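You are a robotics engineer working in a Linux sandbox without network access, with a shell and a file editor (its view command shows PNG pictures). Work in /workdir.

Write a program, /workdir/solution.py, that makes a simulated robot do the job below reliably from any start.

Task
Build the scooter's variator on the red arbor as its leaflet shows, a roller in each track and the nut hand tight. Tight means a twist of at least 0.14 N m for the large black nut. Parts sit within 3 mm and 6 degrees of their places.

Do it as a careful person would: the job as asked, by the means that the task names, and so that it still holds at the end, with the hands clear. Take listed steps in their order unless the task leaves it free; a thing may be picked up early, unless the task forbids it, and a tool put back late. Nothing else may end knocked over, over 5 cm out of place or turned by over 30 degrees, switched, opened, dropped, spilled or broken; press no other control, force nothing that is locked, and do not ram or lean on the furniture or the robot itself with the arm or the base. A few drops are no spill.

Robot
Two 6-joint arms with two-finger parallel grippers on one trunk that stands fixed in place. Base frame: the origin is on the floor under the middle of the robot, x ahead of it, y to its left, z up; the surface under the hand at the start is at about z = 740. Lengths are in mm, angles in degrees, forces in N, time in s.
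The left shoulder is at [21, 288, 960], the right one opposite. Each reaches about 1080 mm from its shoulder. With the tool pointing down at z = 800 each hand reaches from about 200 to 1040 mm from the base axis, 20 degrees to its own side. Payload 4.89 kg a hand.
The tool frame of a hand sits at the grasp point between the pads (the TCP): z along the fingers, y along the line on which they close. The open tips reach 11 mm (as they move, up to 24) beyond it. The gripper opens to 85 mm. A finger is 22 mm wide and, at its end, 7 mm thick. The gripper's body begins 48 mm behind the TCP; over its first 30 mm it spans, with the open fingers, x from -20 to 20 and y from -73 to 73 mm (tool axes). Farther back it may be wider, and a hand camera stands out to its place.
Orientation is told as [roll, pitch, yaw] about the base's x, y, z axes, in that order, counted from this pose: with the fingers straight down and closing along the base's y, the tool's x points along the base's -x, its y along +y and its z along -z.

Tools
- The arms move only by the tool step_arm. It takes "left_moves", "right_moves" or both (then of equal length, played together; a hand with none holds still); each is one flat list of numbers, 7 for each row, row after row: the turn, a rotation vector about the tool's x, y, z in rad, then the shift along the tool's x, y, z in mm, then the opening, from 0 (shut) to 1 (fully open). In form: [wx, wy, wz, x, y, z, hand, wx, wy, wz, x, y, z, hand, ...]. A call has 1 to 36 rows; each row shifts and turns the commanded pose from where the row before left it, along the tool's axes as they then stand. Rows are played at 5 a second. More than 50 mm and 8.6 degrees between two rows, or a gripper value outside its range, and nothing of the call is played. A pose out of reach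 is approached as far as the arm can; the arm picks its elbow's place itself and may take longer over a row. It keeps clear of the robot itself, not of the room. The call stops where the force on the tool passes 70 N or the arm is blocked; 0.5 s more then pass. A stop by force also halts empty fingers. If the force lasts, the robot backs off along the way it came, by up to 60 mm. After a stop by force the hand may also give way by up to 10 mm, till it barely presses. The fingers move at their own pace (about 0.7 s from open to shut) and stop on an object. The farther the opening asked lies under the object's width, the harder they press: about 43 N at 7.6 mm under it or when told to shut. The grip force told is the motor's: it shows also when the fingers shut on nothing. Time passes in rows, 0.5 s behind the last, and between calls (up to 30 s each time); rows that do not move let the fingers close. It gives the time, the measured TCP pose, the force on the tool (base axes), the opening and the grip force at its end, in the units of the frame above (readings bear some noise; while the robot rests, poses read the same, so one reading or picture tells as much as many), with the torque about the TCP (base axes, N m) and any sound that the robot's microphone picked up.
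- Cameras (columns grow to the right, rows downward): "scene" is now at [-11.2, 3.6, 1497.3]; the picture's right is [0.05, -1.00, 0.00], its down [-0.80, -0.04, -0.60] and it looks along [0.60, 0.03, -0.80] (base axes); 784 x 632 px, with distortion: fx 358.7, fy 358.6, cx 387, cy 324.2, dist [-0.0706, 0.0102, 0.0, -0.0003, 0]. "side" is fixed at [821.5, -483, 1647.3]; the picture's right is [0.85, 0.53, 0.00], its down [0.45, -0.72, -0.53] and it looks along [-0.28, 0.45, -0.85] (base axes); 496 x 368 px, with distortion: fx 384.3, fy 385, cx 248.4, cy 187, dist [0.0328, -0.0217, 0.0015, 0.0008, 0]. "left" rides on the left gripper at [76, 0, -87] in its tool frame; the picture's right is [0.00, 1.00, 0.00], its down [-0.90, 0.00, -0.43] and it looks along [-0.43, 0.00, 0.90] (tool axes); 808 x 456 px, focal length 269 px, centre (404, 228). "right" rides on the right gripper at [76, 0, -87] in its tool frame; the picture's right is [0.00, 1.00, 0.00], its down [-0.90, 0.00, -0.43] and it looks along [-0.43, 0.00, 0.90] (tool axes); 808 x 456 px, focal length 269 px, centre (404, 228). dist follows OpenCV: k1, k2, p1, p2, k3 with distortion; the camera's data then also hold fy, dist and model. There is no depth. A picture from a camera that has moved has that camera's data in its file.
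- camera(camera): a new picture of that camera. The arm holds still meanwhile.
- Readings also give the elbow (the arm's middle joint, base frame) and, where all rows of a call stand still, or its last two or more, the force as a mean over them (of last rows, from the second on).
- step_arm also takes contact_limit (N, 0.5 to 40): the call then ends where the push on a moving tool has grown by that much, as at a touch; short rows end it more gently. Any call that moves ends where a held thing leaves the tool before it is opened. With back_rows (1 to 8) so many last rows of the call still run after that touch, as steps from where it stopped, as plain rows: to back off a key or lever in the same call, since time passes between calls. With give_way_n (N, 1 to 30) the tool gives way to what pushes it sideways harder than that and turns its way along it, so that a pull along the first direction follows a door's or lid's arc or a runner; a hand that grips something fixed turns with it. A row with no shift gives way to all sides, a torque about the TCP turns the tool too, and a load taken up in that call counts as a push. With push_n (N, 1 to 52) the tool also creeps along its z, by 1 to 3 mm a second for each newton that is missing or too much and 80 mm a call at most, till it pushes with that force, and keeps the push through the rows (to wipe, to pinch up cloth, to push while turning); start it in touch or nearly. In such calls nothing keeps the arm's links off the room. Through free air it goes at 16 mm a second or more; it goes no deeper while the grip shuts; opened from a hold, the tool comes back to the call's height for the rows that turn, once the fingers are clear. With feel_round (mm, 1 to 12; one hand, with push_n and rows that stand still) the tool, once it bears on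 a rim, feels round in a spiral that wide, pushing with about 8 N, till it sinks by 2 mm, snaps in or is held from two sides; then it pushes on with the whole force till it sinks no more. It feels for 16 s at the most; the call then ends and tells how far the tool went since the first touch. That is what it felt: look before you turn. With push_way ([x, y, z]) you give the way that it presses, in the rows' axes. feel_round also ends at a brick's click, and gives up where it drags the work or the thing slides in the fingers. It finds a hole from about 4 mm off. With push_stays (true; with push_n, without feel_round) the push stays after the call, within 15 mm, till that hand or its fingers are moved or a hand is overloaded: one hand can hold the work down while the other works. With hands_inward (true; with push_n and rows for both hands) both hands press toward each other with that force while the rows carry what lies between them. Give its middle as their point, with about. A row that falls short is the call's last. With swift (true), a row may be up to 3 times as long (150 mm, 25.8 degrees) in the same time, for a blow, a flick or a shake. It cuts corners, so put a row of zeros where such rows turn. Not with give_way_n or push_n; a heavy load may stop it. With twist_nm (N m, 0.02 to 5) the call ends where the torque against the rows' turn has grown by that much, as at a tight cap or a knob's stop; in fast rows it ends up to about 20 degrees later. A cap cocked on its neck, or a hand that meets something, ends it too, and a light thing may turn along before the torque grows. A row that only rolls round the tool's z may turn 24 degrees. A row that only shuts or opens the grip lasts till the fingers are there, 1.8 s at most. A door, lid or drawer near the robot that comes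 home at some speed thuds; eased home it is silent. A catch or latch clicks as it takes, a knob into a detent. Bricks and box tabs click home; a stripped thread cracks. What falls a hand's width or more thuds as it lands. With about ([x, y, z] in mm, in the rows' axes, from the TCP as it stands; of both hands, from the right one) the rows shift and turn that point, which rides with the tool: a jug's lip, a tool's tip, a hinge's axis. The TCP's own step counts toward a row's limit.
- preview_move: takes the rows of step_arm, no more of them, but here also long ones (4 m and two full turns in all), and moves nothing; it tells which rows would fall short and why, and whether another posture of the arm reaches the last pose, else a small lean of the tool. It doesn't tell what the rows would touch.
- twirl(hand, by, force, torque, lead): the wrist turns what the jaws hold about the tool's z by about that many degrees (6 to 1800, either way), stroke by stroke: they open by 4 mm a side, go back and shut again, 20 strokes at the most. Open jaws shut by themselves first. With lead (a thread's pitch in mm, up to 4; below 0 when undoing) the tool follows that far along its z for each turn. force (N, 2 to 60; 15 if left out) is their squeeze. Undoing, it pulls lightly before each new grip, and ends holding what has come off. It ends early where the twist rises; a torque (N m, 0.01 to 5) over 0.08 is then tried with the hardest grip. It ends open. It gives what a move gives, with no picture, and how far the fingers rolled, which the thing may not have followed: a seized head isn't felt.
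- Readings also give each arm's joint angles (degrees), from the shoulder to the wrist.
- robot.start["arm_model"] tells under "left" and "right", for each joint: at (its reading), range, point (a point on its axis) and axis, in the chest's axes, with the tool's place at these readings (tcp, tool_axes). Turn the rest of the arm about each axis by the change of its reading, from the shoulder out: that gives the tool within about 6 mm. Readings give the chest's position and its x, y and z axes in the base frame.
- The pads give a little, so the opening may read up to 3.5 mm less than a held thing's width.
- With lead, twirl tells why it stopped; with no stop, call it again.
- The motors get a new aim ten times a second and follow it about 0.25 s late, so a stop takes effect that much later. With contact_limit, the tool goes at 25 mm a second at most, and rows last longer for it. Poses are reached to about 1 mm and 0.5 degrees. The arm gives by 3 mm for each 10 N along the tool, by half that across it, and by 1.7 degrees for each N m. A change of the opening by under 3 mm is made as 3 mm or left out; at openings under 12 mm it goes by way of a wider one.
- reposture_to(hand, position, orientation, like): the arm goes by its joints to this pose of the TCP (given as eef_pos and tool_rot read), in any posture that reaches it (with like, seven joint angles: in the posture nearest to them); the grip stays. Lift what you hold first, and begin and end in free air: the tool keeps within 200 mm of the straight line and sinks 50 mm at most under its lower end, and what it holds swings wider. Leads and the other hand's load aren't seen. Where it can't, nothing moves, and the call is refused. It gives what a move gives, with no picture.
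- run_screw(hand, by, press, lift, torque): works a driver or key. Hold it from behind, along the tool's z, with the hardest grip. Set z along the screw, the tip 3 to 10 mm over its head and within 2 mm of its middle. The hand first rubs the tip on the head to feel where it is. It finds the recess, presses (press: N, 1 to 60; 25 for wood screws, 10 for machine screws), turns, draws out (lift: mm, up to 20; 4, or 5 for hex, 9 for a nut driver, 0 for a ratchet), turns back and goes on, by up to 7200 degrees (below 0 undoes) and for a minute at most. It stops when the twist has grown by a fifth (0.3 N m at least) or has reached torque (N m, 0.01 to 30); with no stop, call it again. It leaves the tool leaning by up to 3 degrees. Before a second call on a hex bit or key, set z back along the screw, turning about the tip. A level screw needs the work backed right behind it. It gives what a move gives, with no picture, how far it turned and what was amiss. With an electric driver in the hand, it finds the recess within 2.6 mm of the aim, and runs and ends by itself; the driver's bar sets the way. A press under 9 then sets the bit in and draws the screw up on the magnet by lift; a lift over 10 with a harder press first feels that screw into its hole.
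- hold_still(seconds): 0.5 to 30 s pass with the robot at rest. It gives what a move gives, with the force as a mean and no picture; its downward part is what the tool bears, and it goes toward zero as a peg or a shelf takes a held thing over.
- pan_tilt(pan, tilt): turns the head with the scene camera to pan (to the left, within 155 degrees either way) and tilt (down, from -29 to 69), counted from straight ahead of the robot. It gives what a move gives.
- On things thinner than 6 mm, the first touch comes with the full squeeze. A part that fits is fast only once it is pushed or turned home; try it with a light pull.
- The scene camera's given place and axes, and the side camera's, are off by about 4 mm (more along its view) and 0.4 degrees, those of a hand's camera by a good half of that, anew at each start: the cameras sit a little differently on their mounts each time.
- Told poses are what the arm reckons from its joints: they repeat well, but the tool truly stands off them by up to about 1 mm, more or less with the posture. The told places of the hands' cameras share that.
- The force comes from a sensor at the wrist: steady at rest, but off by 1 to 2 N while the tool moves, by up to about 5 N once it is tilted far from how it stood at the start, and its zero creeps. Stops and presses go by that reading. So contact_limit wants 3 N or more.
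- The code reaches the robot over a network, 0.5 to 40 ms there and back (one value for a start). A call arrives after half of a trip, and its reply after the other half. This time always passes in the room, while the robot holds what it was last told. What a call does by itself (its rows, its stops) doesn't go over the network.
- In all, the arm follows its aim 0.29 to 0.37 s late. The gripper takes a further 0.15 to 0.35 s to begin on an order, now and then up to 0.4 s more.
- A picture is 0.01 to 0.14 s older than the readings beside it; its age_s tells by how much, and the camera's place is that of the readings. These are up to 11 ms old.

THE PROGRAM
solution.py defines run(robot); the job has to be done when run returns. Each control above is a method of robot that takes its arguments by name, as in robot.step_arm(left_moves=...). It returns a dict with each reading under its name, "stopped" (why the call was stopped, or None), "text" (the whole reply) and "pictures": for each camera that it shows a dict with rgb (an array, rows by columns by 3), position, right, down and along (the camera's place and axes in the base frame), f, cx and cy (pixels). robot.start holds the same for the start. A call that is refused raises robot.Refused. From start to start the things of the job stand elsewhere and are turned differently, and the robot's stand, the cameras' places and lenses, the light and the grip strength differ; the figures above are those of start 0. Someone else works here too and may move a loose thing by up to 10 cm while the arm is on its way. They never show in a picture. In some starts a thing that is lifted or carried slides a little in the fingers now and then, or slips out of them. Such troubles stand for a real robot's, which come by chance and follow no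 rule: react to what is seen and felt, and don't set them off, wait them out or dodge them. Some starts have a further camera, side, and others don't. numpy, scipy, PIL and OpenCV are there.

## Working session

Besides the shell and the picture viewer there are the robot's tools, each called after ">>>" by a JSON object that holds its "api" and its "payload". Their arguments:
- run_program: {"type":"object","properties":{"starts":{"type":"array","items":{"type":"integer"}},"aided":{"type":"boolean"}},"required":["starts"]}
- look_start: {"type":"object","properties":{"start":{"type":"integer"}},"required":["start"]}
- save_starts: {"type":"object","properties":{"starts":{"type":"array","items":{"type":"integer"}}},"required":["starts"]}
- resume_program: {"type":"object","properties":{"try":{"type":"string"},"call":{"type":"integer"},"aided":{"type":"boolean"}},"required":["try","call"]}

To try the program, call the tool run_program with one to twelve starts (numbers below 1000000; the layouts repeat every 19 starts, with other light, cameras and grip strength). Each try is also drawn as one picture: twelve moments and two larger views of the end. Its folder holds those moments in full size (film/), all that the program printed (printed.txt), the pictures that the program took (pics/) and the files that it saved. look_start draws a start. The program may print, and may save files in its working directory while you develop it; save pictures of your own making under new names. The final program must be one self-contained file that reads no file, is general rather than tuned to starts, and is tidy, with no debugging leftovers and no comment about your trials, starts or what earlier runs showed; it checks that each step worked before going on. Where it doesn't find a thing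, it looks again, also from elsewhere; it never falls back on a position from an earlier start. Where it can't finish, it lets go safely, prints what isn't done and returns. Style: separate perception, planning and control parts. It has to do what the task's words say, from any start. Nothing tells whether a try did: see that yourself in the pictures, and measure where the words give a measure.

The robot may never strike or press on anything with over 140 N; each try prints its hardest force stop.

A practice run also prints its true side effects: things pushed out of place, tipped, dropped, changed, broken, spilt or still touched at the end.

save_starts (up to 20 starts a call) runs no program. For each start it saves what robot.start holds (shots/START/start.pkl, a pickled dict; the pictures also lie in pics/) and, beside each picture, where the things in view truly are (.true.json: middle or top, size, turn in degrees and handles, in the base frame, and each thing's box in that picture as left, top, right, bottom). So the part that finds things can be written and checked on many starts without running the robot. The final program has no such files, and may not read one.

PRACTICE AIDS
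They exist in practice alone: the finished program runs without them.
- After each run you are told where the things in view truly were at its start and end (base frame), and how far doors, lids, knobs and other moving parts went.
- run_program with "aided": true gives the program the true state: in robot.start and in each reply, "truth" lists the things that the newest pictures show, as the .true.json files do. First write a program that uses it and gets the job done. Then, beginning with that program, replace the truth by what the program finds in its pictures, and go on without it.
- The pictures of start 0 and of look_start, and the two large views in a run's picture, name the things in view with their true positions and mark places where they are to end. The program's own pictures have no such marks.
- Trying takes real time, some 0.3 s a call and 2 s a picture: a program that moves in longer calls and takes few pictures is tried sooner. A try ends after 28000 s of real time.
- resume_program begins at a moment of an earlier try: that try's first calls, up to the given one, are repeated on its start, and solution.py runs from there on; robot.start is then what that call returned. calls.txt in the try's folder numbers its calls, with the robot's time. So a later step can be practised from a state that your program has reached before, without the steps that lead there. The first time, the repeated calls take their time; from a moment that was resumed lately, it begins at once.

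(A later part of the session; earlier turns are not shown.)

```bash
cd /workdir; cat src/c_shapes.py
```

```text
# =============================================================================
# Perception: the shapes of the parts
# =============================================================================

@dataclass
class Piece:
    """A body: its sharp edges, its round walls (radius, foot, top) and a test for being inside."""
    edges: np.ndarray
    walls: list
    holds: object


def section(*polygons):
    """A test for lying within a plane figure; further polygons are holes in the first."""
    cell, low = 0.2, np.min(polygons[0], axis=0) - 1.0
    cells = [np.round((np.array(p) - low) / cell).astype(np.int32) for p in polygons]
    grid = np.zeros(cells[0].max(axis=0)[::-1] + 6, np.uint8)
    cv2.fillPoly(grid, cells, 1)
    grid = cv2.erode(grid, np.ones((3, 3), np.uint8)).astype(bool)

    def holds(a, b):
        return grid[np.clip((b - low[1]) / cell + 0.5, 0, grid.shape[0] - 1).astype(int),
                    np.clip((a - low[0]) / cell + 0.5, 0, grid.shape[1] - 1).astype(int)]
    return holds


def lathe(profile, rims=None, step=1.5):
    """A turned body from its profile of (radius, height); rims are the corners that show."""
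    inside = section(profile)
    walls = [(a[0], a[1], b[1]) for a, b in zip(profile, profile[1:]) if a[0] == b[0] and b[1] > a[1] + 4]
    edges = np.vstack([circle(r, z, step) for r, z in rims or profile])
    return Piece(edges, walls, lambda x, y, z: inside(np.hypot(x, y), z))


def prism(corners, foot, top, bore=None, upright_edges=True, step=1.5):
    corners = np.array(corners, float)
    edges = [loop(corners, z, step) for z in (foot, top)]
    if upright_edges:
        edges += [line([*c, foot], [*c, top], step) for c in corners]
    holes = []
    if bore:
        edges += [circle(bore, z, step) for z in (foot, top)]
        holes = [circle(bore, 0)[:, :2]]
    inside = section(corners, *holes)
    return Piece(np.vstack(edges), [], lambda x, y, z: inside(x, y) & (z > foot + 0.2) & (z < top - 0.2))


def unmarked(piece):
    """A body whose edges are too faint to go by."""
    return replace(piece, edges=piece.edges[:0])


def markings(edges, angles=(0,)):
    """Edges without a body, repeated round the axis."""
    return Piece(np.vstack([carried(np.vstack(edges), turn("z", a)) for a in angles]), [], None)


@dataclass(frozen=True)
class Rest:
    """A way to lie on a level surface: the axes, the middle's height and the period of the yaw."""
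    axes: np.ndarray
    height: float
    period: float


class Shape:
    """A kind of part.  Its pieces stand on z = 0; its own frame lies at half its height.

    The first of its rests is the one in which it is mounted.
    """

    def __init__(self, name, radius, height, period, *pieces, rests=None):
        self.name, self.radius, self.height, self.round = name, radius, height, period == 0
        self.pieces = pieces
        self.edges = carried(np.vstack([p.edges for p in pieces]), np.eye(3), -UP * height / 2)
        self.rests = rests or [Rest(np.eye(3), height / 2, period)]

    def holds(self, points):
        x, y, z = np.moveaxis(points + UP * self.height / 2, -1, 0)
        return np.any([p.holds(x, y, z) for p in self.pieces if p.holds], axis=0)

    def hides(self, points, eye):
        """Which points this shape hides from an eye, all in its own frame."""
        rays = unit(eye - points)
        nearest = -(points * rays).sum(axis=1)
        span = np.hypot(self.radius, self.height / 2)
        begin = np.maximum(nearest - span, 0.6)
        steps = begin[:, None] + np.linspace(0, 1, 40) ** 1.5 * np.maximum(nearest + span - begin, 0)[:, None]
        return self.holds(points[:, None] + steps[..., None] * rays[:, None]).any(axis=1)

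    def outline_from(self, eye):
        """The edges and contours that an eye in the shape's frame sees."""
        lines = [self.edges]
        for radius, foot, top in (w for p in self.pieces for w in p.walls):
            if np.hypot(*eye[:2]) > 1.5 * radius:
                spread = np.degrees(np.arccos(radius / np.hypot(*eye[:2])))
                for side in (-1, 1):
                    at = radius * heading(bearing(eye) + side * spread) - UP * self.height / 2
                    lines.append(line(at + foot * UP, at + top * UP))
        outline = np.vstack(lines)
        end_on = np.abs((unit(eye - outline[:, :3]) * outline[:, 3:]).sum(axis=1)) > 0.95
        return outline[~end_on & ~self.hides(outline[:, :3], eye)]


def ring(name, radius, bore, height):
    return Shape(name, radius, height, 0, lathe([(bore, 0), (radius, 0), (radius, height), (bore, height)]))


def round_about(radii_and_angles, angles):
    return np.array([r * heading(a + b)[:2] for a in angles for r, b in radii_and_angles])


def oblong(x, y):
    return np.array([(x, y), (-x, y), (-x, -y), (x, -y)], float)


def u_form(back, half_width):
    return [(-back, -half_width), (7, -half_width), (7, -2.2), (-0.4, -2.2),
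            (-0.4, 2.2), (7, 2.2), (7, half_width), (-back, half_width)]


RIBS = (0, 120, 240)
TRACKS = (30, 90, 150, 210, 270, 330)
BEDS = [(x, y, 0) for x in (-95.5, -45.5) for y in (-70, 0, 70)]
PEGS = [(82.3, 75, 18.5), (82.3, -28.5, 18.5)]
NOTCH = [(50.7, -7.7), (38.4, -10.2), (38.4, 10.2), (50.7, 7.7)]

ARBOR = Shape(
    "arbor", 95, 142.3, 90,
    prism(oblong(66.7, 66.7), 0, 10, upright_edges=False, step=6),
    lathe([(0, 10), (18.5, 10), (18.5, 35.4), (7, 35.4), (7, 122), (6, 122), (6, 141.3), (5, 142.3), (0, 142.3)],
          rims=[(18.5, 35.4)], step=3),
    markings([circle(5, 142.3, 0.7)]),
    *[unmarked(prism(circle(6, 0)[:, :2] + bolt, 10, 14)) for bolt in oblong(57, 57)])
BOARD = Shape(
    "roller board", 166, 25, 360,
    prism(oblong(123.5, 109.5), 0, 10, upright_edges=False, step=6),
    *[unmarked(prism(oblong(1.5, 100) + [rail, 0], 9, 11.5)) for rail in (-104, -87, -54, -37)],
    *[unmarked(prism(circle(r, 0)[:, :2] + peg[:2], 9, top)) for peg in PEGS for r, top in ((9, peg[2]), (5.5, 25))])
FACE = Shape(
    "pulley face", 56, 33.6, 0,
    lathe([(7.4, 0), (50, 0), (50, 10), (56, 10), (56, 13), (15, 27), (15, 33.6), (7.4, 33.6)],
          rims=[(56, 13), (15, 33.6), (7.4, 33.6)], step=2.5))
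CUP = Shape(
    "roller cup", 56, 40, 120,
    lathe([(12.1, 0), (18, 0), (56, 11), (56, 29), (52.5, 29), (52.5, 15), (18, 7), (18, 26), (12.1, 26)],
          rims=[(56, 29), (52.5, 29), (18, 26), (12.1, 26)], step=4),
    markings([line([24, y, 18], [48, y, 23.2], 4) for y in (-9.9, -8.1, 8.1, 9.9)], TRACKS),
    markings([line([r, y, 26], [r, y, 39], 1.5) for r, y in ((43.6, 1.4), (43.6, -1.4), (50, 1.4), (50, -1.4))]
             + [line([43.8, y, 39.5], [49.8, y, 39.5], 1) for y in (-1.3, 1.3)], RIBS))
PLATE = Shape(
    "ramp plate", 51, 11.6, 120,
    prism(round_about(NOTCH + [(50.7, a) for a in np.linspace(7.7, 112.3, 24)[1:-1]], RIBS), 0, 2.5,
          upright_edges=False),
    lathe([(7.65, 2.5), (13, 2.5), (13, 11.6), (7.65, 11.6)], rims=[(13, 11.6), (7.65, 11.6)]))
GEAR = Shape(
    "starter gear", 28, 10, 360 / 22,
    prism(round_about([(24.6, -5.3), (27.9, -3.1), (27.9, 3.1), (24.6, 5.3)], np.arange(22) * 360 / 22),
          0, 10, bore=7.5, upright_edges=False))
SHIM = ring("copper shim", 15.3, 8.2, 2)
WASHER = ring("gold washer", 13.3, 6.8, 3)
SLEEVE = Shape(
    "drive sleeve", 11.7, 30, 0,
    lathe([(7.9, 0), (10.7, 0), (11.7, 1), (11.7, 29), (10.7, 30), (7.9, 30)],
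          rims=[(7.9, 0), (11.4, 0.3), (11.4, 29.7), (7.9, 30)]),
    rests=[Rest(np.eye(3), 15, 0), Rest(turn("x", 90), 11.4, 180)])
ROLLER = Shape(
    "roller", 9, 14, 0,
    lathe([(3, 0), (7.7, 0), (8.7, 1), (8.7, 13), (7.7, 14), (3, 14)],
          rims=[(6.1, 0), (8.35, 0.3), (8.35, 13.7), (6.1, 14)]),
    rests=[Rest(turn("x", 90), 9, 180), Rest(np.eye(3), 7, 0)])
NUT = Shape(
    "nut", 11, 12, 60, prism(round_about([(11, 0)], range(0, 360, 60)), 0, 12, bore=5.8),
    rests=[Rest(np.eye(3), 6, 60), Rest(turn("x", 90), 9.5, 180)])
SLIDE = Shape(
    "slide piece", 12, 17.5, 360, prism(u_form(7, 9.5), 7.8, 17.5), prism(u_form(4.3, 6.1), 1, 7.8),
    rests=[Rest(turn(axis, angle), height, 360) for axis, angle, height in (
        ("x", 0, 8.75), ("x", 180, 8.75), ("x", 90, 9.5), ("x", -90, 9.5), ("y", 90, 7), ("y", -98, 7.5))])
ONE_WAY_UP = (FACE, CUP, PLATE, SLIDE)


@dataclass(eq=False)
class Thing:
    """A shape at a place (its middle).

    support is the share of its outline that the pictures bear out; evidence weighs
    that by the outline's length, so that different shapes can be compared.
    """
    shape: Shape
    place: np.ndarray
    axes: np.ndarray = field(default_factory=lambda: np.eye(3))
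    support: float = 0.0
    evidence: float = 0.0

    @property
    def yaw(self):
        return bearing(self.axes[:, 0]) if abs(self.axes[2, 0]) < 0.7 else bearing(self.axes[:, 1]) - 90

    @property
    def lean(self):
        """How far its axis stands off the attitude in which it is mounted."""
        return abs(slant(self.plain().axes[:, 2]) - slant(self.shape.rests[0].axes[:, 2]))

    @cached_property
    def edges(self):
        return self.shape.edges[:, :3] @ self.axes.T + self.place

    @property
    def foot(self):
        """The height of its lowest point."""
        return min(self.edges[:, 2].min(), self.point(0, 0, 0)[2])

    @cached_property
    def relief(self):
        """A map of the height of its top, zero beside it."""
        relief = np.zeros(MAP_SIZE, np.float32)
        near = np.linalg.norm(MAP - self.place[:2], axis=-1) < self.shape.radius + 10
        places, tops = MAP[near], relief[near]
        for z in np.arange(self.place[2] + self.shape.height / 2 + 10, self.foot, -0.5):
            inside = self.shape.holds(self.local(np.column_stack([places, np.full(len(places), z)])))
            tops[inside] = np.maximum(tops[inside], z + 0.4)
        relief[near] = tops
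        np.maximum.at(relief, cells(self.edges), self.edges[:, 2])
        return relief

    def local(self, points):
        return (points - self.place) @ self.axes

    def point(self, x, y, z):
        """A point of the thing, its height counted from the thing's foot."""
        return self.place + self.axes @ [x, y, z - self.shape.height / 2]

    def seen_from(self, pose):
        """The thing in the frame of a tool at this pose."""
        axes = tool_axes(pose)
        return replace(self, place=(self.place - pose[:3]) @ axes, axes=axes.T @ self.axes)

    def carried_to(self, pose):
        """A thing given in the tool frame, with the tool at this pose."""
        axes = tool_axes(pose)
        return replace(self, place=pose[:3] + axes @ self.place, axes=axes @ self.axes)

    def plain(self):
        """The same thing, with its axes rid of turns that leave its shape as it is."""
        axes = self.axes @ turn("x", 180) if self.axes[2, 2] < 0 and self.shape not in ONE_WAY_UP else self.axes
        if self.shape.round:
            axes = turn("ZX", bearing(axes[:, 2]) + 90, slant(axes[:, 2]))
        return replace(self, axes=axes)

    def settled(self):
        """The thing turned into the nearest attitude in which it rests on a level surface."""
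        ups = [sign * self.plain().axes @ rest.axes[2] for rest in self.shape.rests for sign in (1, -1)]
        up = min(ups, key=slant)
        return self.moved(np.array([0, 0, 0, *unit(np.cross(up, UP)) * slant(up)]))

    def outline(self, view, covers=()):
        """What a view sees of the thing, in the thing's frame."""
        own = self.shape.outline_from(self.local(view.place))
        points = own[:, :3] @ self.axes.T + self.place
        seen = view.shows(view.pixels(points), points)
        for other in covers:
            seen &= ~other.shape.hides(other.local(points), other.local(view.place))
        return own[seen]

    def moved(self, by, frame=np.eye(3)):
        """The thing shifted and turned about its middle by a vector of six, in a frame's axes."""
        spin = Rotation.from_rotvec(frame @ by[3:], degrees=True).as_matrix()
        return replace(self, place=self.place + frame @ by[:3], axes=spin @ self.axes)


def rated(thing, views, covers=()):
    """The thing with the share of its outline that the views bear out."""
    values = np.concatenate([edge_support(v, carried(thing.outline(v, covers), thing.axes, thing.place))
                             for v in views])
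    fair_sight = len(views) * len(thing.shape.edges) / 4 if covers else 20
    return replace(thing, support=float(values.sum() / max(len(values), fair_sight)),
                   evidence=float((values - 0.33).sum()))


def explained(thing, views, covers):
    """The share of the pictures' edges on and close round a thing that lie on its outline or on a known one."""
    on_outline, total = 0.0, 1.0
    for view in views:
        points = [t.outline(view)[:, :3] @ t.axes.T + t.place for t in (thing, *covers)]
        gaps = []
        for pixels in (view.pixels(points[0]), view.pixels(np.vstack(points))):
            marks = np.ones(view.hidden.shape, np.uint8)
            marks[tuple(np.clip(pixels, 0, view.size - 1).round().astype(int).T[::-1])] = 0
            gaps.append(cv2.distanceTransform(marks, cv2.DIST_L2, 5))
        region = (view.shadow([thing.edges]) | (gaps[0] < 6)) & ~view.hidden
        edges = np.maximum(view.slopes[:, region].max(axis=0) - 100.0, 0)
        on_outline += edges[gaps[0][region] < 2.1].sum()
        total += edges[(gaps[0][region] < 2.1) | (gaps[1][region] > 2.1)].sum()
    return on_outline / total


def refined(thing, views, spread, frame=np.eye(3), covers=(), reaches=(3, 2, 1.5, 1.5)):
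    """Fits a thing to the views; spread is how far it may shift and turn, in a frame's axes."""
    def placed(outline):
        def at(q):
            now = thing.moved(q, frame)
            return carried(outline, now.axes, now.place)
        return at

    def tracks(p):
        return [(v, placed(thing.moved(p, frame).outline(v, covers))) for v in views]

    best = fit_outlines(tracks, np.zeros(6), np.maximum(spread, 1e-3), reaches)
    return rated(thing.moved(best, frame), views, covers)


def best_shift(thing, views, shifts, covers=()):
    """The thing at that one of the shifts where its outline meets the most edges."""
    total, count = np.zeros(len(shifts)), 0
    for view in views:
        outline = carried(thing.outline(view, covers), thing.axes, thing.place)
        outline = outline[::max(1, len(outline) // 70)]
        if len(outline):
            total += view.edges_met(outline, shifts)
            count += len(outline)
    return replace(thing, place=thing.place + shifts[total.argmax()], support=total.max() / max(count, 25))


def shift_grid(radius, step, heights=(0,)):
    ticks = np.arange(-np.ceil(radius / step), np.ceil(radius / step) + 1) * step
    return np.array([(x, y, z) for x, y, z in product(ticks, ticks, heights) if np.hypot(x, y) <= radius + step / 2])


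def sought(thing, views, shifts, turns, spread, frame=np.eye(3), covers=(), keep=1):
    """The best fit among shifts and turns (rotation vectors) of a thing, in a frame's axes."""
    tries = [best_shift(thing.moved(np.array([0, 0, 0, *t]), frame), views, shifts @ frame.T, covers) for t in turns]
    tries.sort(key=lambda t: -t.support)
    return max((refined(t, views, spread, frame, covers, reaches=(2, 1.5, 1.5)) for t in tries[:keep]),
               key=lambda t: t.evidence)


def tumbled(thing, views, radius, lean, spin, covers):
    """The best fit of a thing that may be shifted any way, lean and be spun round its axis, within limits."""
    turns = []
    for tilt in np.arange(0, lean + 1, 15):
        for way in np.linspace(0, 360, max(1, round(22 * np.sin(np.radians(tilt)))), endpoint=False):
            turns += [(way, tilt, twist - way) for twist in spins(spin, step=18)[:, 2]]
    turns = Rotation.from_euler("ZXZ", turns, degrees=True).as_rotvec(degrees=True)
    shifts = shift_grid(radius, 1.2, np.arange(-radius, radius + 1, 1.8))
    shifts = shifts[np.linalg.norm(shifts, axis=1) < radius + 1]
    return sought(thing, views, shifts, turns, [2, 2, 2, 8, 8, 0 if thing.shape.round else 8], thing.axes, covers, keep=8)


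def spins(span, axis=UP, step=1.5):
    return np.arange(-int(span / step), int(span / step) + 1)[:, None] * step * np.array(axis)


def hue_of(thing, views):
    """How much bluer than the table the top of a thing is; of a roller, the part round its brass core."""
    points = np.column_stack([MAP[thing.relief > 0], thing.relief[thing.relief > 0]])
    hues = []
    for view in views:
        pixels = view.pixels(points)
        hues += list(view.colours(pixels[:, None], view.hues)[view.shows(pixels, points), 0])
    return float(np.percentile(hues, 75 if thing.shape is ROLLER else 50)) if hues else 0.0


def best_of(fits, least_support):
    return max((t for t in fits if t.support > least_support), key=lambda t: t.evidence, default=None)


def located(shape, views, near, level, radius, rests=None, covers=(), keep=4):
    """The best fit of a shape that rests on a level, within a radius of a place."""
    step = 1.6 / max(v.scale(np.array([near[0], near[1], level])) for v in views)
    shifts = shift_grid(radius, step)
    guesses = []
    for rest in rests or shape.rests:
        count = max(1, round(rest.period / min(12, np.degrees(2 * step / shape.radius))))
        tries = [best_shift(Thing(shape, np.array([near[0], near[1], level + rest.height]),
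                                  turn("z", k * rest.period / count) @ rest.axes), views, shifts, covers)
                 for k in range(count)]
        guesses += [t for k, t in enumerate(tries)
                    if t.support >= max(tries[k - 1].support, tries[(k + 1) % count].support)]
    guesses.sort(key=lambda t: -t.support)
    fits = [refined(t, views, [2, 2, 0.7, 0.3, 0.3, 6], covers=covers) for t in guesses[:keep]]
    return max(fits, key=lambda t: t.evidence)


# =============================================================================
# Perception: how a hand camera sits on its mount
# =============================================================================

def pad_outline(view):
    """The contours of the finger pads, in the base frame."""
    inner, outer, tip = view.width / 2 + 0.17, view.width / 2 + 6.5, tip_reach(view.width)
    lines = []
    for s in (-1, 1):
        lines += [line([11, s * (inner + 1), tip - 3], [11, s * (outer - 1), tip - 3], 0.5),
                  line([11, s * outer, tip - 5], [11, s * outer, tip - 13]),
                  line([6, s * inner, tip + 0.7], [-6, s * inner, tip + 0.7]),
                  line([-11, s * inner, tip - 6], [-11, s * inner, tip - 34], 2)]
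    return carried(np.vstack(lines), tool_axes(view.pose), view.pose[:3])


def mount_tracks(views, arbor=None):
    """Tracks for fit_outlines: six parameters of the mount, then six of the arbor."""
    def placed(view, outline, on_arbor):
        def at(q):
            view.remount(q[:6])
            return carried(outline, arbor.moved(q[6:]).axes, arbor.place + q[6:9]) if on_arbor else outline
        return at

    def tracks(p):
        for view in views:
            view.remount(p[:6])
        return ([(v, placed(v, pad_outline(v), False)) for v in views]
                + [(v, placed(v, arbor.moved(p[6:]).outline(v), True)) for v in views if arbor])
    return tracks


def mount_from_pads(views):
    """A first correction of a hand camera, from where its own open fingers show."""
    ticks = np.arange(-9, 9.1, 0.75)
    shifts = np.array(list(product(ticks, ticks, np.arange(-10, 10.1, 1.0))))
    total = np.zeros(len(shifts))
    for view in views:
        view.remount(np.zeros(6))
        total += view.edges_met(pad_outline(view), -shifts @ view.axes.T)
    start = [*shifts[total.argmax()], 0, 0, 0]
    mount = fit_outlines(mount_tracks(views), start, [3, 3, 3, 0.03, 0.03, 0.03], (3, 2, 1.5))
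    for view in views:
        view.remount(mount)
    return mount


def mount_and_arbor(views, mount, arbor):
    """Fits the camera's mount and the arbor together, to views from several sides."""
    best = fit_outlines(mount_tracks(views, arbor), [*mount, 0, 0, 0, 0, 0, 0],
                        [1, 1, 1, 0.3, 0.3, 0.3, 3, 3, 2, 0.3, 0.3, 3], (3, 2, 1.5, 1.5))
    for view in views:
        view.remount(best[:6])
    arbor = rated(arbor.moved(best[6:]), views)
    tip = arbor.point(0, 0, ARBOR.height)
    return best[:6], replace(arbor, place=tip - UP * ARBOR.height / 2, axes=turn("z", wrap(arbor.yaw, 90)))
```

```bash
cd /workdir; cat src/d_survey.py
```

```text
# =============================================================================
# Perception: the table from high above
# =============================================================================

HUES = {ROLLER: (1.1, -0.48), SHIM: (-0.2, 0.1), WASHER: (0.05, -0.1),
        SLIDE: (0.33, -0.13), SLEEVE: (0.33, -0.13), NUT: (0.33, -0.13)}


def tint_of(view):
    """How much bluer, redder and lighter than the table top each pixel is; notes the table's hue."""
    red, green, blue = np.moveaxis(np.log(cv2.GaussianBlur(view.rgb, (0, 0), 0.7) + 8), -1, 0)
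    tint = np.dstack([blue - red, red - green, green])
    near = (view.from_above(~view.hidden, TABLE) > 0.99) & (np.linalg.norm(MAP - view.place[:2], axis=-1) < 350)
    seen = view.from_above(tint, TABLE)[near]
    wood = np.percentile(seen, 25, axis=0)
    for _ in range(3):
        wood = np.median(seen[np.abs(seen[:, 0] - wood[0]) < 0.1], axis=0)
    view.wood_hue = float(wood[0])
    return (tint - wood).astype(np.float32)


def peaks(values, least, spacing):
    """The places of a map's local maxima, highest first."""
    tops = (values >= widened(values, spacing)) & (values > least)
    found = []
    for place in MAP[tops][np.argsort(-values[tops])]:
        if all(apart(place, other) > spacing for other in found):
            found.append(place)
    return found


def footprint(things):
    return np.any([thing.relief > 0 for thing in things], axis=0)


def tall_bodies(thing):
    """Cylinders round the parts of a thing that hide the table behind them."""
    if thing.shape is ARBOR:
        cylinders = [(22, 10, 38), (12, 10, 147)]
    elif thing.shape in (FACE, CUP):
        cylinders = [(60, 0, thing.shape.height - 6)]
    else:
        cylinders = []
    return [np.vstack([circle(r, z, 8)[:, :3] for z in heights]) + thing.point(0, 0, 0) for r, *heights in cylinders]


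@dataclass(eq=False)
class Spot:
    """A place that stands out in the survey: its hue, and how clearly it is a thing of its own."""
    place: np.ndarray
    hue: np.ndarray
    merit: float

    def hue_gap(self, shape):
        """How unlike a shape's hue this one is; a roller on its end looks as grey as the steel parts."""
        gap = float(np.linalg.norm(self.hue - HUES[shape]))
        return min(gap, self.hue_gap(NUT) + 0.25) if shape is ROLLER else gap


class Survey:
    """What pictures from high above tell: where the table is bare, and where things lie."""

    def __init__(self, views):
        self.views = views
        self.tints = [tint_of(view) for view in views]
        self.bare = np.zeros(MAP_SIZE, bool)
        for view, tint in zip(views, self.tints):
            wood = (np.abs(tint) < [0.17, 0.12, 1.2]).all(axis=2) & ~view.hidden
            wood = cv2.morphologyEx(wood.astype(np.uint8), cv2.MORPH_OPEN, np.ones((13, 13), np.uint8))
            self.bare |= view.from_above(wood, TABLE + 5) > 0.99
        patches, _ = ndimage.label(self.bare)
        self.bare = patches == np.bincount(patches[self.bare]).argmax()
        outline = cv2.convexHull(np.argwhere(self.bare)[:, ::-1].astype(np.int32))
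        self.table = cv2.fillConvexPoly(np.zeros(MAP_SIZE, np.uint8), outline, 1).astype(bool)
        self.bulk = cv2.GaussianBlur(depth_within(self.table & ~self.bare), (0, 0), 1.5)
        self.tint = self.mosaic()

    def mosaic(self, bodies=()):
        """The tints on the map, each cell from the nearest view in which no body hides it."""
        total, weights = 0.0, 1e-30
        for view, tint in zip(self.views, self.tints):
            seen = view.from_above(~(view.hidden | view.shadow(bodies)), TABLE + 10) > 0.99
            weight = seen * (1 + (np.linalg.norm(MAP - view.place[:2], axis=-1) / 380) ** 2) ** -14
            total = total + weight[..., None] * view.from_above(tint, TABLE + 10)
            weights = weights + weight
        return (total / weights[..., None]).astype(np.float32)

    def views_of(self, place, count=4):
        point = np.array([place[0], place[1], TABLE])
        return sorted((v for v in self.views if v.shows(v.pixels(point))), key=lambda v: apart(v.place, place))[:count]

    def arbor(self):
        """The arbor, known by its red square, or None."""
        red = cv2.morphologyEx((self.tint[..., 1] > 0.22).astype(np.uint8), cv2.MORPH_CLOSE, np.ones((9, 9), np.uint8))
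        fits = []
        for border in cv2.findContours(red, cv2.RETR_EXTERNAL, cv2.CHAIN_APPROX_SIMPLE)[0]:
            middle, sides, _ = cv2.minAreaRect(border)
            if 110 < CELL * min(sides) and CELL * max(sides) < 170:
                place = MAP_CORNER + CELL * np.array(middle[::-1])
                fits.append(located(ARBOR, self.views_of(place), place, TABLE, 14))
        return best_of(fits, 0.3)

    def board(self):
        """The roller board, known by its two rows of blue rollers, or None."""
        blue = np.clip(self.tint[..., 0], 0, 1)
        dots = np.clip(cv2.GaussianBlur(blue, (0, 0), 2.5) - cv2.GaussianBlur(blue, (0, 0), 8), 0, None)
        yaws = np.arange(-32, 33, 2.0)
        match = np.array([sum(ndimage.shift(dots, -(turn("z", yaw) @ bed)[:2] / CELL, order=0) for bed in BEDS)
                          for yaw in yaws])
        fits = []
        for place in filter(self.views_of, peaks(match.max(axis=0), 1.5, 20)[:3]):
            rest = Rest(turn("z", yaws[match.argmax(axis=0)[cells(place)]] - 3), BOARD.height / 2, 6)
            fits.append(located(BOARD, self.views_of(place), place, TABLE, 12, [rest]))
        return best_of(fits, 0.5)

    def large_parts(self, shapes, known):
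        """Those of the large shapes that lie on the table, apart from the known things."""
        fits = []
        for place in peaks(self.bulk, 14, 30):
            size = self.bulk[cells(place)]
            if all(apart(place, thing.place) > 30 for thing in known):
                fits.append(best_of([located(shape, self.views_of(place), place, TABLE, 16, keep=2)
                                     for shape in shapes if 0.45 < size / shape.radius < 1.3], 0.28))
        found = [best_of([t for t in fits if t and t.shape is shape], 0) for shape in shapes]
        return [thing for thing in found if thing]

    def clutter(self, known):
        """A height map of what else stands on the table, such as the leaflets, which may hide its border."""
        explained = depth_within(~footprint(known)) < 10
        unknown = ~self.bare & ~explained
        beside_bulk = depth_within(depth_within(self.table & unknown) < 25) < 150
        depth = depth_within(unknown & (self.table | beside_bulk))
        return (depth > 3) * (TABLE + np.minimum(4 * depth, 270))

    def small_spots(self, known):
        """The spots where something small stands out from what it lies on."""
        flats = [thing for thing in known if thing.shape in (ARBOR, BOARD, PLATE, GEAR) and thing.foot < TABLE + 20]
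        tint = self.mosaic([body for thing in known for body in tall_bodies(thing)])
        contrast, ground = tint.copy(), np.zeros(MAP_SIZE, np.float32)
        for thing in flats:
            contrast[thing.relief > 0] -= np.median(tint[thing.relief > 0], axis=0)
            ground = np.maximum(ground, thing.relief)
        contrast = np.clip(contrast * [80, 130, 40] + 128, 0, 255).astype(np.uint8)
        oddness = np.linalg.norm(contrast - cv2.medianBlur(contrast, 25).astype(np.float32), axis=-1) / 8
        clutter = self.clutter(known)
        bulky = depth_within(clutter < TABLE + 100) < 30
        even = ((widened(ground, 4) + widened(-ground, 4) < 3) & (depth_within(self.table) > 10) & ~bulky)
        even = even.astype(np.float32)
        oddness = (cv2.GaussianBlur(np.minimum(oddness, 4) * even, (0, 0), 2.5)
                   / np.maximum(cv2.GaussianBlur(even, (0, 0), 2.5), 0.7))
        hue = cv2.GaussianBlur(tint, (0, 0), 2)[..., :2]
        crowding = cv2.GaussianBlur((clutter > 0).astype(np.float32), (0, 0), 12)
        return [Spot(place, hue[cells(place)], oddness[cells(place)] - 4 * crowding[cells(place)])
                for place in peaks(oddness, 1.0, 10)
                if all(apart(place, thing.place) > 14 for thing in known if thing.shape is not BOARD)]


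# =============================================================================
# Perception: a close look at a part
# =============================================================================

def has_its_hue(thing, views):
    low, high = {ROLLER: (0.65, 9), SHIM: (-9, 0.2), WASHER: (-9, 0.4)}.get(thing.shape, (0.0, 0.8))
    return low < hue_of(thing, views) < high


def sunk_in(thing, other):
    return other.shape.holds(other.local(thing.edges + 2.5 * UP)).mean() > 0.3


def convincing(fits, views, covers, favourite=None):
    """The fit that the pictures bear out best and that leaves the fewest edges over, if any is good enough."""
    merits = {}
    for thing in fits:
        share = explained(thing, views, covers)
        if (thing.support > (0.4 if thing.shape is SLIDE and share > 0.7 else 0.47) and has_its_hue(thing, views)
                and not any(sunk_in(thing, other) for other in covers)):
            merits[thing] = thing.support + share + 0.12 * (thing is favourite)
    return max(merits, key=merits.get, default=None)


def recognised(shapes, views, near, levels, covers, radius=12, former=None):
    """The one of the shapes that lies near a place on one of the levels, or as it formerly did; or None."""
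    fits = [located(shape, views, near, level, radius, covers=covers) for shape, level in product(shapes, levels)]
    resting, fits = best_of([t for t in fits if has_its_hue(t, views)], 0.25), []
    if resting:
        fits += [resting, refined(resting, views, [2.5, 2.5, 2.5, 8, 8, 0 if resting.shape.round else 8],
                                  resting.axes, covers, reaches=(4, 3, 2, 1.5, 1.5))]
    if former and not any(t.support > 0.55 for t in fits):
        fits.append(tumbled(former, views, 6, 15, 18, covers))
    return convincing(fits, views, covers, resting)


def propped(shapes, views, near, levels, covers):
    """The one of the small shapes that lies near a place in any attitude, or None."""
    guesses = [Thing(shape, np.array([near[0], near[1], np.mean(levels) + 9])) for shape in shapes if shape in HUES]
    most_lean = {SLIDE: 180, SHIM: 60, WASHER: 60}
    return convincing([tumbled(t, views, 9, most_lean.get(t.shape, 90), 0 if t.shape.round else t.shape.rests[0].period / 2,
                               covers) for t in guesses], views, covers)


def in_fingers(thing, view, twist):
    """Where a thing has come to be between fingers that have closed on it, twisted against its flats."""
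    frame = tool_axes(view.pose)
    thing = thing.moved(np.array([*frame[:, 1] * -thing.seen_from(view.pose).place[1], 0, 0, twist]))
    span = 16 if thing.shape in (CUP, PLATE) else 0
    return sought(thing, [view], np.outer(np.arange(-1.5, 1.6, 0.5), frame[:, 0]), spins(span),
                  [0.8, 0.8, 0.15, 0.2, 0.2, span / 5])


def still_in_fingers(thing, view, first_view):
    """Where a carried thing is now: as it was, unless the picture has changed so as to show that it has slid."""
    if len(thing.outline(view)) < 30:
        return thing
    frame = tool_axes(view.pose)
    steady = refined(thing, [view], [0.3, 0.3, 0.3, 0.1, 0.1, 0.1], frame, reaches=(1.5, 1.5))
    sinks = np.outer(np.arange(-9, 1.1, 0.5), frame[2])
    shifts = (sinks[:, None] + np.outer(np.arange(-2, 2.1, 0.5), [1, 0, 0])).reshape(-1, 3)
    swing = 0 if thing.shape.round and abs(thing.axes[:, 2] @ frame[:, 1]) > 0.9 else 24
    slid = sought(thing, [view], shifts, spins(swing, [0, 1, 0], 3), [1, 0.5, 1.5, 0.1, swing / 6, 0.1], frame)
    at_first = [rated(t.seen_from(view.pose).carried_to(first_view.pose), [first_view]).support for t in (slid, steady)]
    return slid if slid.support - steady.support > 0.12 + max(at_first[0] - at_first[1], 0) else steady


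def read_stack(stack, shape, views, side):
    """Notes which seats of a kind of part are taken; gives the parts that are at a seat but not in it."""
    arbor = stack.arbors[side]
    if shape in (ROLLER, SLIDE):
        carrier = CUP if shape is ROLLER else PLATE
        stack.parts[carrier] = [sought(stack.parts[carrier][0], views, shift_grid(2.5, 0.5), spins(60),
                                       [0.7, 0.7, 0.3, 0.2, 0.2, 3], covers=[arbor, *stack.parts[shape]], keep=6)]
    stack.parts[shape], astray = [], []
    for seat in stack.seats(shape, side):
        if shape is ROLLER:
            along = np.outer(np.arange(-4, 10, 0.6), heading(seat.yaw) + 0.3 * UP)
            thing = sought(seat, views, (along[:, None] + shift_grid(1.2, 0.6)).reshape(-1, 3), spins(6, step=3),
                           [1.5, 1.5, 1.5, 2, 0, 3], turn("z", seat.yaw), [arbor, *stack.parts[CUP]])
        elif shape is SLIDE:
            thing = sought(seat, views, shift_grid(3.6, 0.6), spins(4, step=4), [1.5, 1.5, 1.5, 3, 3, 3],
                           covers=[arbor, *stack.parts[PLATE]])
        else:
            heights = np.arange(-2, ARBOR.height - LEAFLET[shape].foot + 2, 0.7)
            turns = spins(shape.rests[0].period / 2, step=2)
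            thing = sought(seat, views, shift_grid(1.2, 0.6, heights), turns, [1, 1, 1, 2, 2, 3], covers=[arbor], keep=6)
        if thing.support > 0.42 and has_its_hue(thing, views):
            seated = abs(thing.place[2] - seat.place[2]) < 2.5 and thing.lean < 8
            (stack.parts[shape] if seated else astray).append(thing)
    return astray


def bluest_point(points, views):
    """That one of the points which lies deepest within blue patches, in all views but one."""
    shares = []
    for view in views:
        blue = ndimage.binary_fill_holes(cv2.GaussianBlur(view.hues, (0, 0), 1) > 0.75).astype(np.float32)
        shares.append(ndimage.map_coordinates(cv2.GaussianBlur(blue, (0, 0), 7), view.pixels(points).T[::-1], order=1))
    return points[np.sort(shares, axis=0)[1:].sum(axis=0).argmax()]


def stray_on_stack(stack, shape, views, side):
    """A small part that has fallen on the stack and lies anywhere on it, or None."""
    base = stack.arbors[side].point(0, 0, 0)
    covers = [thing for thing in stack.things if thing.shape not in (FACE, SHIM, SLEEVE)]
    levels = [thing.foot + top for flat, top in ((PLATE, 2.5), (GEAR, 10)) for thing in stack.parts[flat]]
    fits = [recognised([shape], views, base, levels, covers, radius=46)] if levels else []
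    if shape is ROLLER:
        points = base + shift_grid(50, 2, np.arange(90, 116, 2))
        for roller in stack.parts[ROLLER]:
            points = points[np.linalg.norm(points - roller.place, axis=1) > 15]
        fits = [tumbled(Thing(ROLLER, bluest_point(points, views)), views, 7, 90, 0, covers)]
    elif shape is SLIDE:
        fits += [tumbled(replace(seat, place=seat.place + 7 * UP), views, 10, 60, 36, covers)
                 for seat in stack.free_seats(SLIDE, side)]
    return best_of([t for t in fits if t and has_its_hue(t, views)
                    and all(np.linalg.norm(t.place - other.place) > 13 for other in stack.parts[shape])], 0.44)
```

```bash
cd /workdir; cat src/e_plan.py
```

```text
# =============================================================================
# Planning: the leaflet, and how each part is held and put in
# =============================================================================

def spiral(*radii):
    return [(*(r * heading(a))[:2], 0) for r in radii for a in (0, 180, 90, 270, 45, 225, 135, 315)]


ANY_YAW = tuple(range(0, 360, 10))
BY_SIXTHS = tuple(range(0, 360, 60))
SIDEWAYS = [(0, y * s, 0) for y in (1.2, 2.4) for s in (1, -1)]
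ROUND_RIB = [(x, y, 0) for x, y in ((-1, 0), (1, 0), (0, 1), (0, -1), (-1, 1.3), (-1, -1.3), (1, 1), (1, -1))]
NOTCH_SEARCH = spiral(1.2) + [(0, 0, a) for a in (5, -5, 10, -10)] + spiral(2.4)


@dataclass(frozen=True)
class Step:
    """One picture of the leaflet."""
    count: int            # how many of the part go on
    foot: float           # the height of its seat over the table
    tips: float           # how far over its foot the finger tips hold it
    width: float          # its width there
    yaws: tuple           # the hand's yaws against the part's that give this hold
    enough: float         # how far short of its depth it may be let go
    nudges: list          # where to try when it catches: along the seat's x and y, and in yaw
    drop: float = 0.0     # how far over its seat it is let go
    squeeze: float = 8.0
    leeway: float = 1.0   # how much higher the tips may hold it
    flats: float = np.inf  # if it has eight facets there, its width across them


LEAFLET = {
    FACE: Step(1, 36.0, 28.0, 29.5, ANY_YAW, 12, spiral(1.2, 2.4), squeeze=10, flats=28.2),
    SHIM: Step(1, 70.0, -2.5, 29.8, ANY_YAW, 12, spiral(1.2, 2.4), drop=3, squeeze=5.5, leeway=4.5, flats=28.5),
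    SLEEVE: Step(1, 72.0, 12.0, 22.6, ANY_YAW, 12, spiral(1.2, 2.4), leeway=4, flats=22.2),
    CUP: Step(1, 71.4, 22.0, 35.6, BY_SIXTHS, 8, spiral(1.2, 2.4)),
    ROLLER: Step(6, 82.0, 9.5, 14.0, (0, 180), 1.6, SIDEWAYS, drop=3),
    PLATE: Step(1, 101.2, 4.5, 26.3, ANY_YAW, 2.5, NOTCH_SEARCH, flats=24.9),
    SLIDE: Step(3, 96.2, 9.5, 19.0, (0, 180), 2.5, ROUND_RIB),
    GEAR: Step(1, 112.6, 2.5, 55.5, ANY_YAW, 6, spiral(1.2, 2.4)),
    WASHER: Step(1, 122.6, -2.0, 26.2, ANY_YAW, 8, spiral(1.2, 2.4), drop=3, squeeze=5.5, leeway=4.5, flats=25.2),
    NUT: Step(1, 125.7, 3.0, 19.0, BY_SIXTHS, 4, spiral(1.0, 2.0), drop=8.6, leeway=2),
}
LARGE = (FACE, CUP, PLATE, GEAR)
TUMBLING = (SLEEVE, ROLLER, SLIDE, NUT)
THREAD_PITCH, HAND_TIGHT = 1.75, 0.28


class Stack:
    """The arbor, as each hand has measured it, and the parts that are on it."""

    def __init__(self, arbors):
        self.arbors = arbors
        self.parts = {shape: [] for shape in LEAFLET}

    @property
    def arbor(self):
        return self.arbors["left"]

    @property
    def things(self):
        return [self.arbor, *(thing for things in self.parts.values() for thing in things)]

    def seats(self, shape, side):
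        """All places of a kind of part, taken or not."""
        base, rest = self.arbors[side].point(0, 0, 0), shape.rests[0]
        z = base[2] + LEAFLET[shape].foot + rest.height
        if shape in (ROLLER, SLIDE):
            carrier, radius, angles = (CUP, 30.5, TRACKS) if shape is ROLLER else (PLATE, 43.1, RIBS)
            carrier = self.parts[carrier][0]
            return [Thing(shape, np.array([*(carrier.place + radius * heading(carrier.yaw + a))[:2], z]),
                          turn("z", carrier.yaw + a) @ rest.axes) for a in angles]
        yaw = self.parts[CUP][0].yaw if shape is PLATE else self.arbor.yaw + 180
        return [Thing(shape, np.array([*base[:2], z]), turn("z", yaw))]

    def free_seats(self, shape, side):
        return [seat for seat in self.seats(shape, side)
                if all(apart(seat.place, thing.place) > 10 for thing in self.parts[shape])]


# =============================================================================
# Planning: reach and clearance
# =============================================================================

class Arm:
    """Where an arm's wrist lies for poses of its tool, and how well it reaches them."""

    def __init__(self, start, side):
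        model, chest = start["arm_model"][side], np.array(start["chest axes"])
        points = np.array([*model["point"], model["tcp"]]) @ chest + start["chest position"]
        axes = np.array(model["axis"]) @ chest
        wrist = points[6] + axes[6] * ((points[5] - points[6]) @ axes[6])
        self.side, self.outward = side, 1 if side == "left" else -1
        self.pivot = points[0]
        self.span = sum(np.linalg.norm(np.cross(points[b] - points[a], axes[1])) for a, b in ((1, 3), (3, 4)))
        self.offset = (wrist - self.pivot) @ axes[1]
        self.link = abs((wrist - points[4]) @ axes[5])
        self.hand = np.linalg.norm(wrist - points[7])

    def posture(self, poses):
        """For each pose: the three joints of the wrist, the arm's bearing and the hand's twist against it."""
        axes = tool_axes(poses)
        wrist = poses[:, :3] - self.hand * axes[..., 2]
        away = (wrist - self.pivot)[:, :2]
        facing = bearing(away) - np.degrees(np.arcsin(np.clip(self.offset / np.linalg.norm(away, axis=1), -1, 1)))
        across = heading(facing + 90)
        ahead = unit(np.cross(axes[..., 2], across))
        twist = np.degrees(np.arctan2(-(axes[..., 0] * np.cross(ahead, axes[..., 2])).sum(axis=1),
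                                      -(axes[..., 0] * ahead).sum(axis=1)))
        bend = wrist - self.link * ahead
        return np.stack([wrist, bend, bend - self.offset * across], axis=1), facing, twist

    def unwound(self, poses):
        """The poses, each with that count of its yaw which the wrist can turn to."""
        poses = np.array(poses, float)
        _, facing, twist = self.posture(poses)
        poses[:, 3] = facing + twist + wrap(poses[:, 3] - facing - twist)
        return poses

    def reaches(self, poses):
        stretch = np.linalg.norm(self.posture(poses)[0][:, 2] - self.pivot, axis=1)
        return (stretch > 200) & (stretch < self.span - 12)

    def strain(self, poses):
        """A cost for each pose, endless if it is out of reach or too far on the other arm's side."""
        joints, _, twist = self.posture(poses)
        crossing = np.maximum(-self.outward * poses[:, 1], -self.outward * joints[:, 0, 1])
        within = (np.abs(twist) < 164) & self.reaches(poses) & (crossing < 270)
        return np.where(within, (twist / 130) ** 2 + np.maximum(crossing, 0) / 150, np.inf)


@lru_cache
def hand_points(*widths):
    """Points on the finger pads, and on the rest of the hand with its camera, in the tool frame."""
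    def filled(box, step):
        return box_corners(*(np.linspace(a, b, int(abs(b - a) / step) + 2) for a, b in box))

    boxes = [gripper_boxes(width) for width in widths]
    pads = [filled(box, 7) for b in boxes for box in (b[0], b[3])]
    rest = [filled(box, 16) for b in boxes for box in (b[1], b[2], b[4], b[5])]
    rest += [filled(((22, 97), (-15, 15), (-115, -83)), 16), filled(((-22, 22), (-45, 45), (-100, -48)), 22)]
    rest += [circle(38, z, 14)[:, :3] for z in (-100, -135, -170, -205)]
    return np.vstack(pads), np.vstack(rest)


class Terrain:
    """Height maps of the table: one of the known things, and one with all else that may stand there."""

    def __init__(self, things, clutter):
        self.known = np.max([np.full(MAP_SIZE, TABLE, np.float32), *(thing.relief for thing in things)], axis=0)
        self.all = np.maximum(self.known, clutter).astype(np.float32)
        self.unsure = widened(clutter.astype(np.float32), 110) > TABLE + 70
        self.maps = {}

    def lack(self, poses, points, margin, wary):
        """How far each pose must rise for its points (in the base frame) to keep a margin to the sides."""
        if (margin, wary) not in self.maps:
            self.maps[margin, wary] = widened(self.all if wary else self.known, margin)
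        if points.ndim == 2:
            points = poses[:, None, :3] + points @ np.swapaxes(tool_axes(poses), 1, 2)
        return (self.maps[margin, wary][cells(points)] - points[..., 2]).max(axis=1)

    def wrist_lack(self, arm, poses, wary):
        return self.lack(poses, arm.posture(poses)[0] - 62 * UP, 56, wary)

    def headroom_lack(self, arm, poses, width, load=None):
        """How far each pose must rise to pass well clear of everything, with its load."""
        points = np.vstack([*hand_points(round(width)), *([] if load is None else [load.edges[::3]])])
        lack = np.maximum(self.lack(poses, points, 12, True) + 14, self.wrist_lack(arm, poses, True))
        return np.minimum(lack, TABLE + 300 - poses[:, 2])

    def crowding(self, arm, poses, opening, width):
        """A cost for gripping at each pose, endless if the hand would touch a known thing."""
        pads, rest = hand_points(round(opening), round(width))
        touches = ((self.lack(poses, pads, 2, False) > 0) | (self.lack(poses, rest, 4, False) > -2)
                   | (self.wrist_lack(arm, poses, False) > 0))
        cost = (1.5 * (self.lack(poses, pads, 4, False) > 0) + 0.7 * (self.lack(poses, pads, 8, False) > 0)
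                + 1.0 * (self.lack(poses, rest, 12, False) > 0))
        for lack in (self.lack(poses, pads, 4, True), self.lack(poses, rest, 8, True), self.wrist_lack(arm, poses, True)):
            cost = cost + np.maximum(lack, 0) / 12
        return np.where(touches, np.inf, cost)

    def levels(self, place):
        """The heights on which something near a place may rest."""
        heights = np.sort(self.known[np.linalg.norm(MAP - place[:2], axis=-1) < 9])
        groups = np.split(heights, np.flatnonzero(np.diff(heights) > 1.8) + 1)
        return [float(np.median(g)) for g in groups if len(g) > 0.15 * len(heights)]

    def in_sight(self, eyes, point, from_distance):
        """Whether each eye sees a point, leaving aside what is close to that point."""
        rays = unit(eyes - point)
        samples = point + rays[:, None] * np.arange(from_distance, 130, 3.0)[:, None]
        return (self.known[cells(samples)] < samples[..., 2]).all(axis=1)


def straight(start, goal, step):
    """The poses of a straight move, one for each row."""
    way = goal - start
    count = int(max(1, np.ceil(np.linalg.norm(way[:3]) / step), np.ceil(np.abs(way[3:]).sum() / 8)))
    return [start + way * (k + 1) / count for k in range(count)]


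def hop(arm, terrain, start, goal, width, load):
    """A way that rises, passes over whatever lies between, and comes down on the goal; slow near tall unknown things."""
    fine = np.array([start, *straight(start, goal, 8)])
    step = 18 if terrain.unsure[cells(fine[fine[:, 2] < TABLE + 220])].any() else 42 if load is None else 30
    lack = terrain.headroom_lack(arm, fine, width, load)
    if apart(start, goal) > 30:
        lack = np.maximum(lack, TABLE + (80 if load is None else 100) - fine[:, 2])
    needed = fine[:, 2] + np.maximum(lack, 0)
    along = np.linspace(0, max(apart(start, goal), 1), len(fine))
    fine[:, 2] = (needed - 0.8 * np.maximum(np.abs(along[:, None] - along) - step, 0)).max(axis=1)
    way = [start]
    for k, pose in enumerate(fine):
        if k in (0, len(fine) - 1) or len(straight(way[-1], fine[k + 1], step)) > 1:
            way += straight(way[-1], pose, step)
    return way[1:] + straight(way[-1], goal, step)


def route(arm, terrain, start, goal, width, load):
    """The way to a goal: over what lies between or, if that is tall, round it on the robot's side."""
    def effort(way):
        poses = np.array([start, *way])
        return np.linalg.norm(np.diff(poses[:, :3], axis=0), axis=1).sum() + 500 * (~arm.reaches(poses)).sum()

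    ways = [hop(arm, terrain, start, goal, width, load)]
    if max(pose[2] for pose in ways[0]) > max(start[2], goal[2], TABLE + 170) + 10 or effort(ways[0]) > 1000:
        for x in (780, 700, 620):
            corners = np.array([make_pose([min(p[0], x), p[1], max(p[2], TABLE + 100)], *p[3:]) for p in (start, goal)])
            corners[:, 2] += np.maximum(terrain.headroom_lack(arm, corners, width, load), 0)
            ways.append([pose for a, b in zip([start, *corners], [*corners, goal])
                         for pose in hop(arm, terrain, a, b, width, load)])
    return min(ways, key=effort)


def viewpoints(arm, terrain, point, now, count=2):
    """Poses from which the hand camera sees a point closely, from different sides, and their mean cost."""
    poses = arm.unwound([make_pose(point + 58 * UP, yaw) for yaw in range(0, 360, 15)])
    rise = np.maximum(terrain.headroom_lack(arm, poses, 85), 0)
    poses[:, 2] += rise
    eyes = poses[:, :3] + tool_axes(poses) @ [76, 0, -87]
    cost = rise / 25 + 0.5 * arm.strain(poses) + 6 * ~terrain.in_sight(eyes, point, 14)
    chosen, total = [], 0.0
    for _ in range(count):
        best = np.argmin(cost + np.abs(poses[:, 3] - (chosen[-1] if chosen else now)[3]) / 300)
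        total += min(cost[best], 30)
        if np.isfinite(cost[best]):
            chosen.append(poses[best])
            cost = cost + 8 * (np.abs(wrap(poses[:, 3] - poses[best, 3])) < 88)
    return chosen, total / count


# =============================================================================
# Planning: grasps
# =============================================================================

@dataclass
class Grasp:
    """A way to take a thing."""
    thing: Thing
    side: str
    pose: np.ndarray
    width: float
    opening: float
    cost: float
    flip: float = 0.0     # the turn that it gets if it is only put elsewhere
    press: float = 0.0    # how much deeper the hand then aims, to keep its tips on what a thin ring lies on


def poses_for(arm, hold, seat, period):
    """The poses that bring a held thing to a seat, turned by any multiple of a period (0: anyhow)."""
    turns = Rotation.from_euler("z", np.arange(0, 360, max(period, 10))[:, None], degrees=True).as_matrix()
    axes = turns @ seat.axes @ hold.axes.T
    angles = Rotation.from_matrix(axes @ TOOL_DOWN).as_euler("ZYX", degrees=True)
    return arm.unwound(np.hstack([seat.place - axes @ hold.place, angles]))


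def seat_pose(arm, hold, seats):
    """The easiest pose that brings a held part to one of the seats, and that seat; or None."""
    period = 0 if hold.shape in (GEAR, NUT) else hold.shape.rests[0].period
    options = [(cost, pose, seat) for seat in seats for poses in [poses_for(arm, hold, seat, period)]
               for cost, pose in zip(arm.strain(poses), poses) if np.isfinite(cost)]
    return min(options, key=lambda o: o[0])[1:] if options else None


def mounting_grasps(thing, arms, terrain):
    """The grasps with which a part can go straight on the arbor, best first."""
    step, grasps = LEAFLET[thing.shape], []
    if thing.lean > (7 if thing.shape in TUMBLING else 35):
        return grasps
    frame, thin = thing.axes @ thing.shape.rests[0].axes.T, step.tips < 0
    tcp = thing.place + frame[:, 2] * (step.tips - thing.shape.rests[0].height + tip_reach(step.width))
    angles = Rotation.from_matrix([frame @ turn("z", yaw) for yaw in step.yaws]).as_euler("ZYX", degrees=True)
    for arm, (slack, cost) in product(arms, ((10 if thing.shape is CUP or thin else 14, 0), (8, 1.2))):
        poses = arm.unwound([make_pose(tcp, *a) for a in angles])
        pads = hand_points(round(step.width + slack), round(step.width))[0]
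        rise = np.clip(terrain.lack(poses, pads, 2, False) + 0.3, 0, step.leeway)
        poses[:, 2] += rise
        costs = cost + rise / 2 + arm.strain(poses) + terrain.crowding(arm, poses, step.width + slack, step.width)
        grasps += [Grasp(thing, arm.side, pose, step.width, step.width + slack, c, press=thin * r)
                   for pose, c, r in zip(poses, costs, rise) if np.isfinite(c)]
    return sorted(grasps, key=lambda g: g.cost)


def flipped(thing, yaw, flip):
    return thing.moved(np.array([0, 0, 0, 0, flip, 0]), turn("z", yaw))


def moving_grasps(thing, arms, terrain):
    """The grasps with which a small part can be put elsewhere, and on the way set upright; best first."""
    grasps = []
    period = 90 if thing.shape is SLIDE or abs(thing.axes[2, 2]) < 0.9 else 60 if thing.shape is NUT else 15
    for angle in range(0, 360, 15):
        yaw, square = thing.yaw + angle, angle % period == 0
        width = float(np.ptp(thing.edges @ heading(yaw + 90)))
        askew = abs(np.sin(2 * np.arccos(np.clip(thing.axes[:, 2] @ heading(yaw + 90), -1, 1)))) + (not square)
        holds = [(pitch, 0, aside, abs(pitch) / 25 + abs(aside) / 2 + 12 * (thing.lean > 45))
                 for pitch, aside in product((0, -20, 20, -35, 35, 50), (0, -2, 2, -5, 5, -8, 8) if square else (0, -3, 3))]
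        holds += [(pitch, flip, 0, 0 if flipped(thing, yaw, flip).lean < 30 else 6) for pitch, flip in ((-35, 90), (55, -90))
                  if square and flipped(thing, yaw, flip).lean < thing.lean - 45]
        deepest = [moving_pose(thing, width, yaw, *hold[:3]) for hold in holds]
        for arm, (slack, more) in product(arms, ((14, 0), (8, 1.2))):
            poses = arm.unwound(deepest)
            pads = hand_points(round(width + slack), round(width))[0]
            poses[:, 2] += np.maximum(terrain.lack(poses, pads, 2, False) + 1, 0)
            bite = tip_reach(width) - np.array([thing.seen_from(pose).place[2] for pose in poses])
            under_middle = thing.place[2] - poses[:, 2] - (pads @ tool_axes(poses)[:, 2].T).min(axis=0)
            costs = (more + 6 * askew + (3 - bite) / 2 + arm.strain(poses)
                     + terrain.crowding(arm, poses, width + slack, width))
            costs[(bite < -4) | (under_middle < 0.8)] = np.inf
            grasps += [Grasp(thing, arm.side, pose, width, width + slack, cost + hold[3], hold[1])
                       for pose, cost, hold in zip(poses, costs, holds) if np.isfinite(cost)]
    return sorted(grasps, key=lambda g: g.cost)


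def moving_pose(thing, width, yaw, pitch, flip, aside):
    """The pose for a deep hold with which the thing, once flipped, still reaches lower than the fingers."""
    pose = make_pose(thing.place, yaw, pitch)
    pose = shifted(pose, tool_axes(pose) @ [aside, 0, 3 - tip_reach(width)])
    if not flip:
        return pose
    new_up = -np.sign(flip) * heading(yaw)
    pads = pose[:3] + hand_points(round(width))[0] @ tool_axes(pose).T
    return shifted(pose, new_up * max((thing.edges @ new_up).min() - (pads @ new_up).min(), 0))


def table_pose(arm, terrain, places, hold, attitude, width):
    """The easiest pose that sets a held thing on the table at one of the places, in a given attitude."""
    options = []
    for rank, place in enumerate(places):
        seat = replace(attitude, place=np.array([*place, TABLE + attitude.place[2] - attitude.foot]))
        poses = poses_for(arm, hold, seat, 0)
        costs = 0.3 * rank + arm.strain(poses) + terrain.crowding(arm, poses + [0, 0, 4, 0, 0, 0], width + 14, width)
        options += [(cost, pose) for cost, pose in zip(costs, poses) if np.isfinite(cost)]
    return min(options, key=lambda o: o[0])[1] if options else None


def free_places(survey, things, near):
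    """Places on the bare table with room round them, away from the arbor; the best first."""
    room = depth_within(survey.bare & ~footprint(things))
    arbor = next(thing for thing in things if thing.shape is ARBOR)
    fair = (np.linalg.norm(MAP - arbor.place[:2], axis=-1) > 150) & (MAP[..., 0] < 850) & (np.abs(MAP[..., 1]) < 480)
    merit = 200 + np.minimum(room, 75) - np.linalg.norm(MAP - near[:2], axis=-1) / 8
    merit = (merit * (fair & (room > 35))).astype(np.float32)
    places = []
    while len(places) < 8 and merit.max() > 0:
        places.append(MAP[np.unravel_index(merit.argmax(), MAP_SIZE)])
        merit[np.linalg.norm(MAP - places[-1], axis=-1) < 70] = 0
    return places
```

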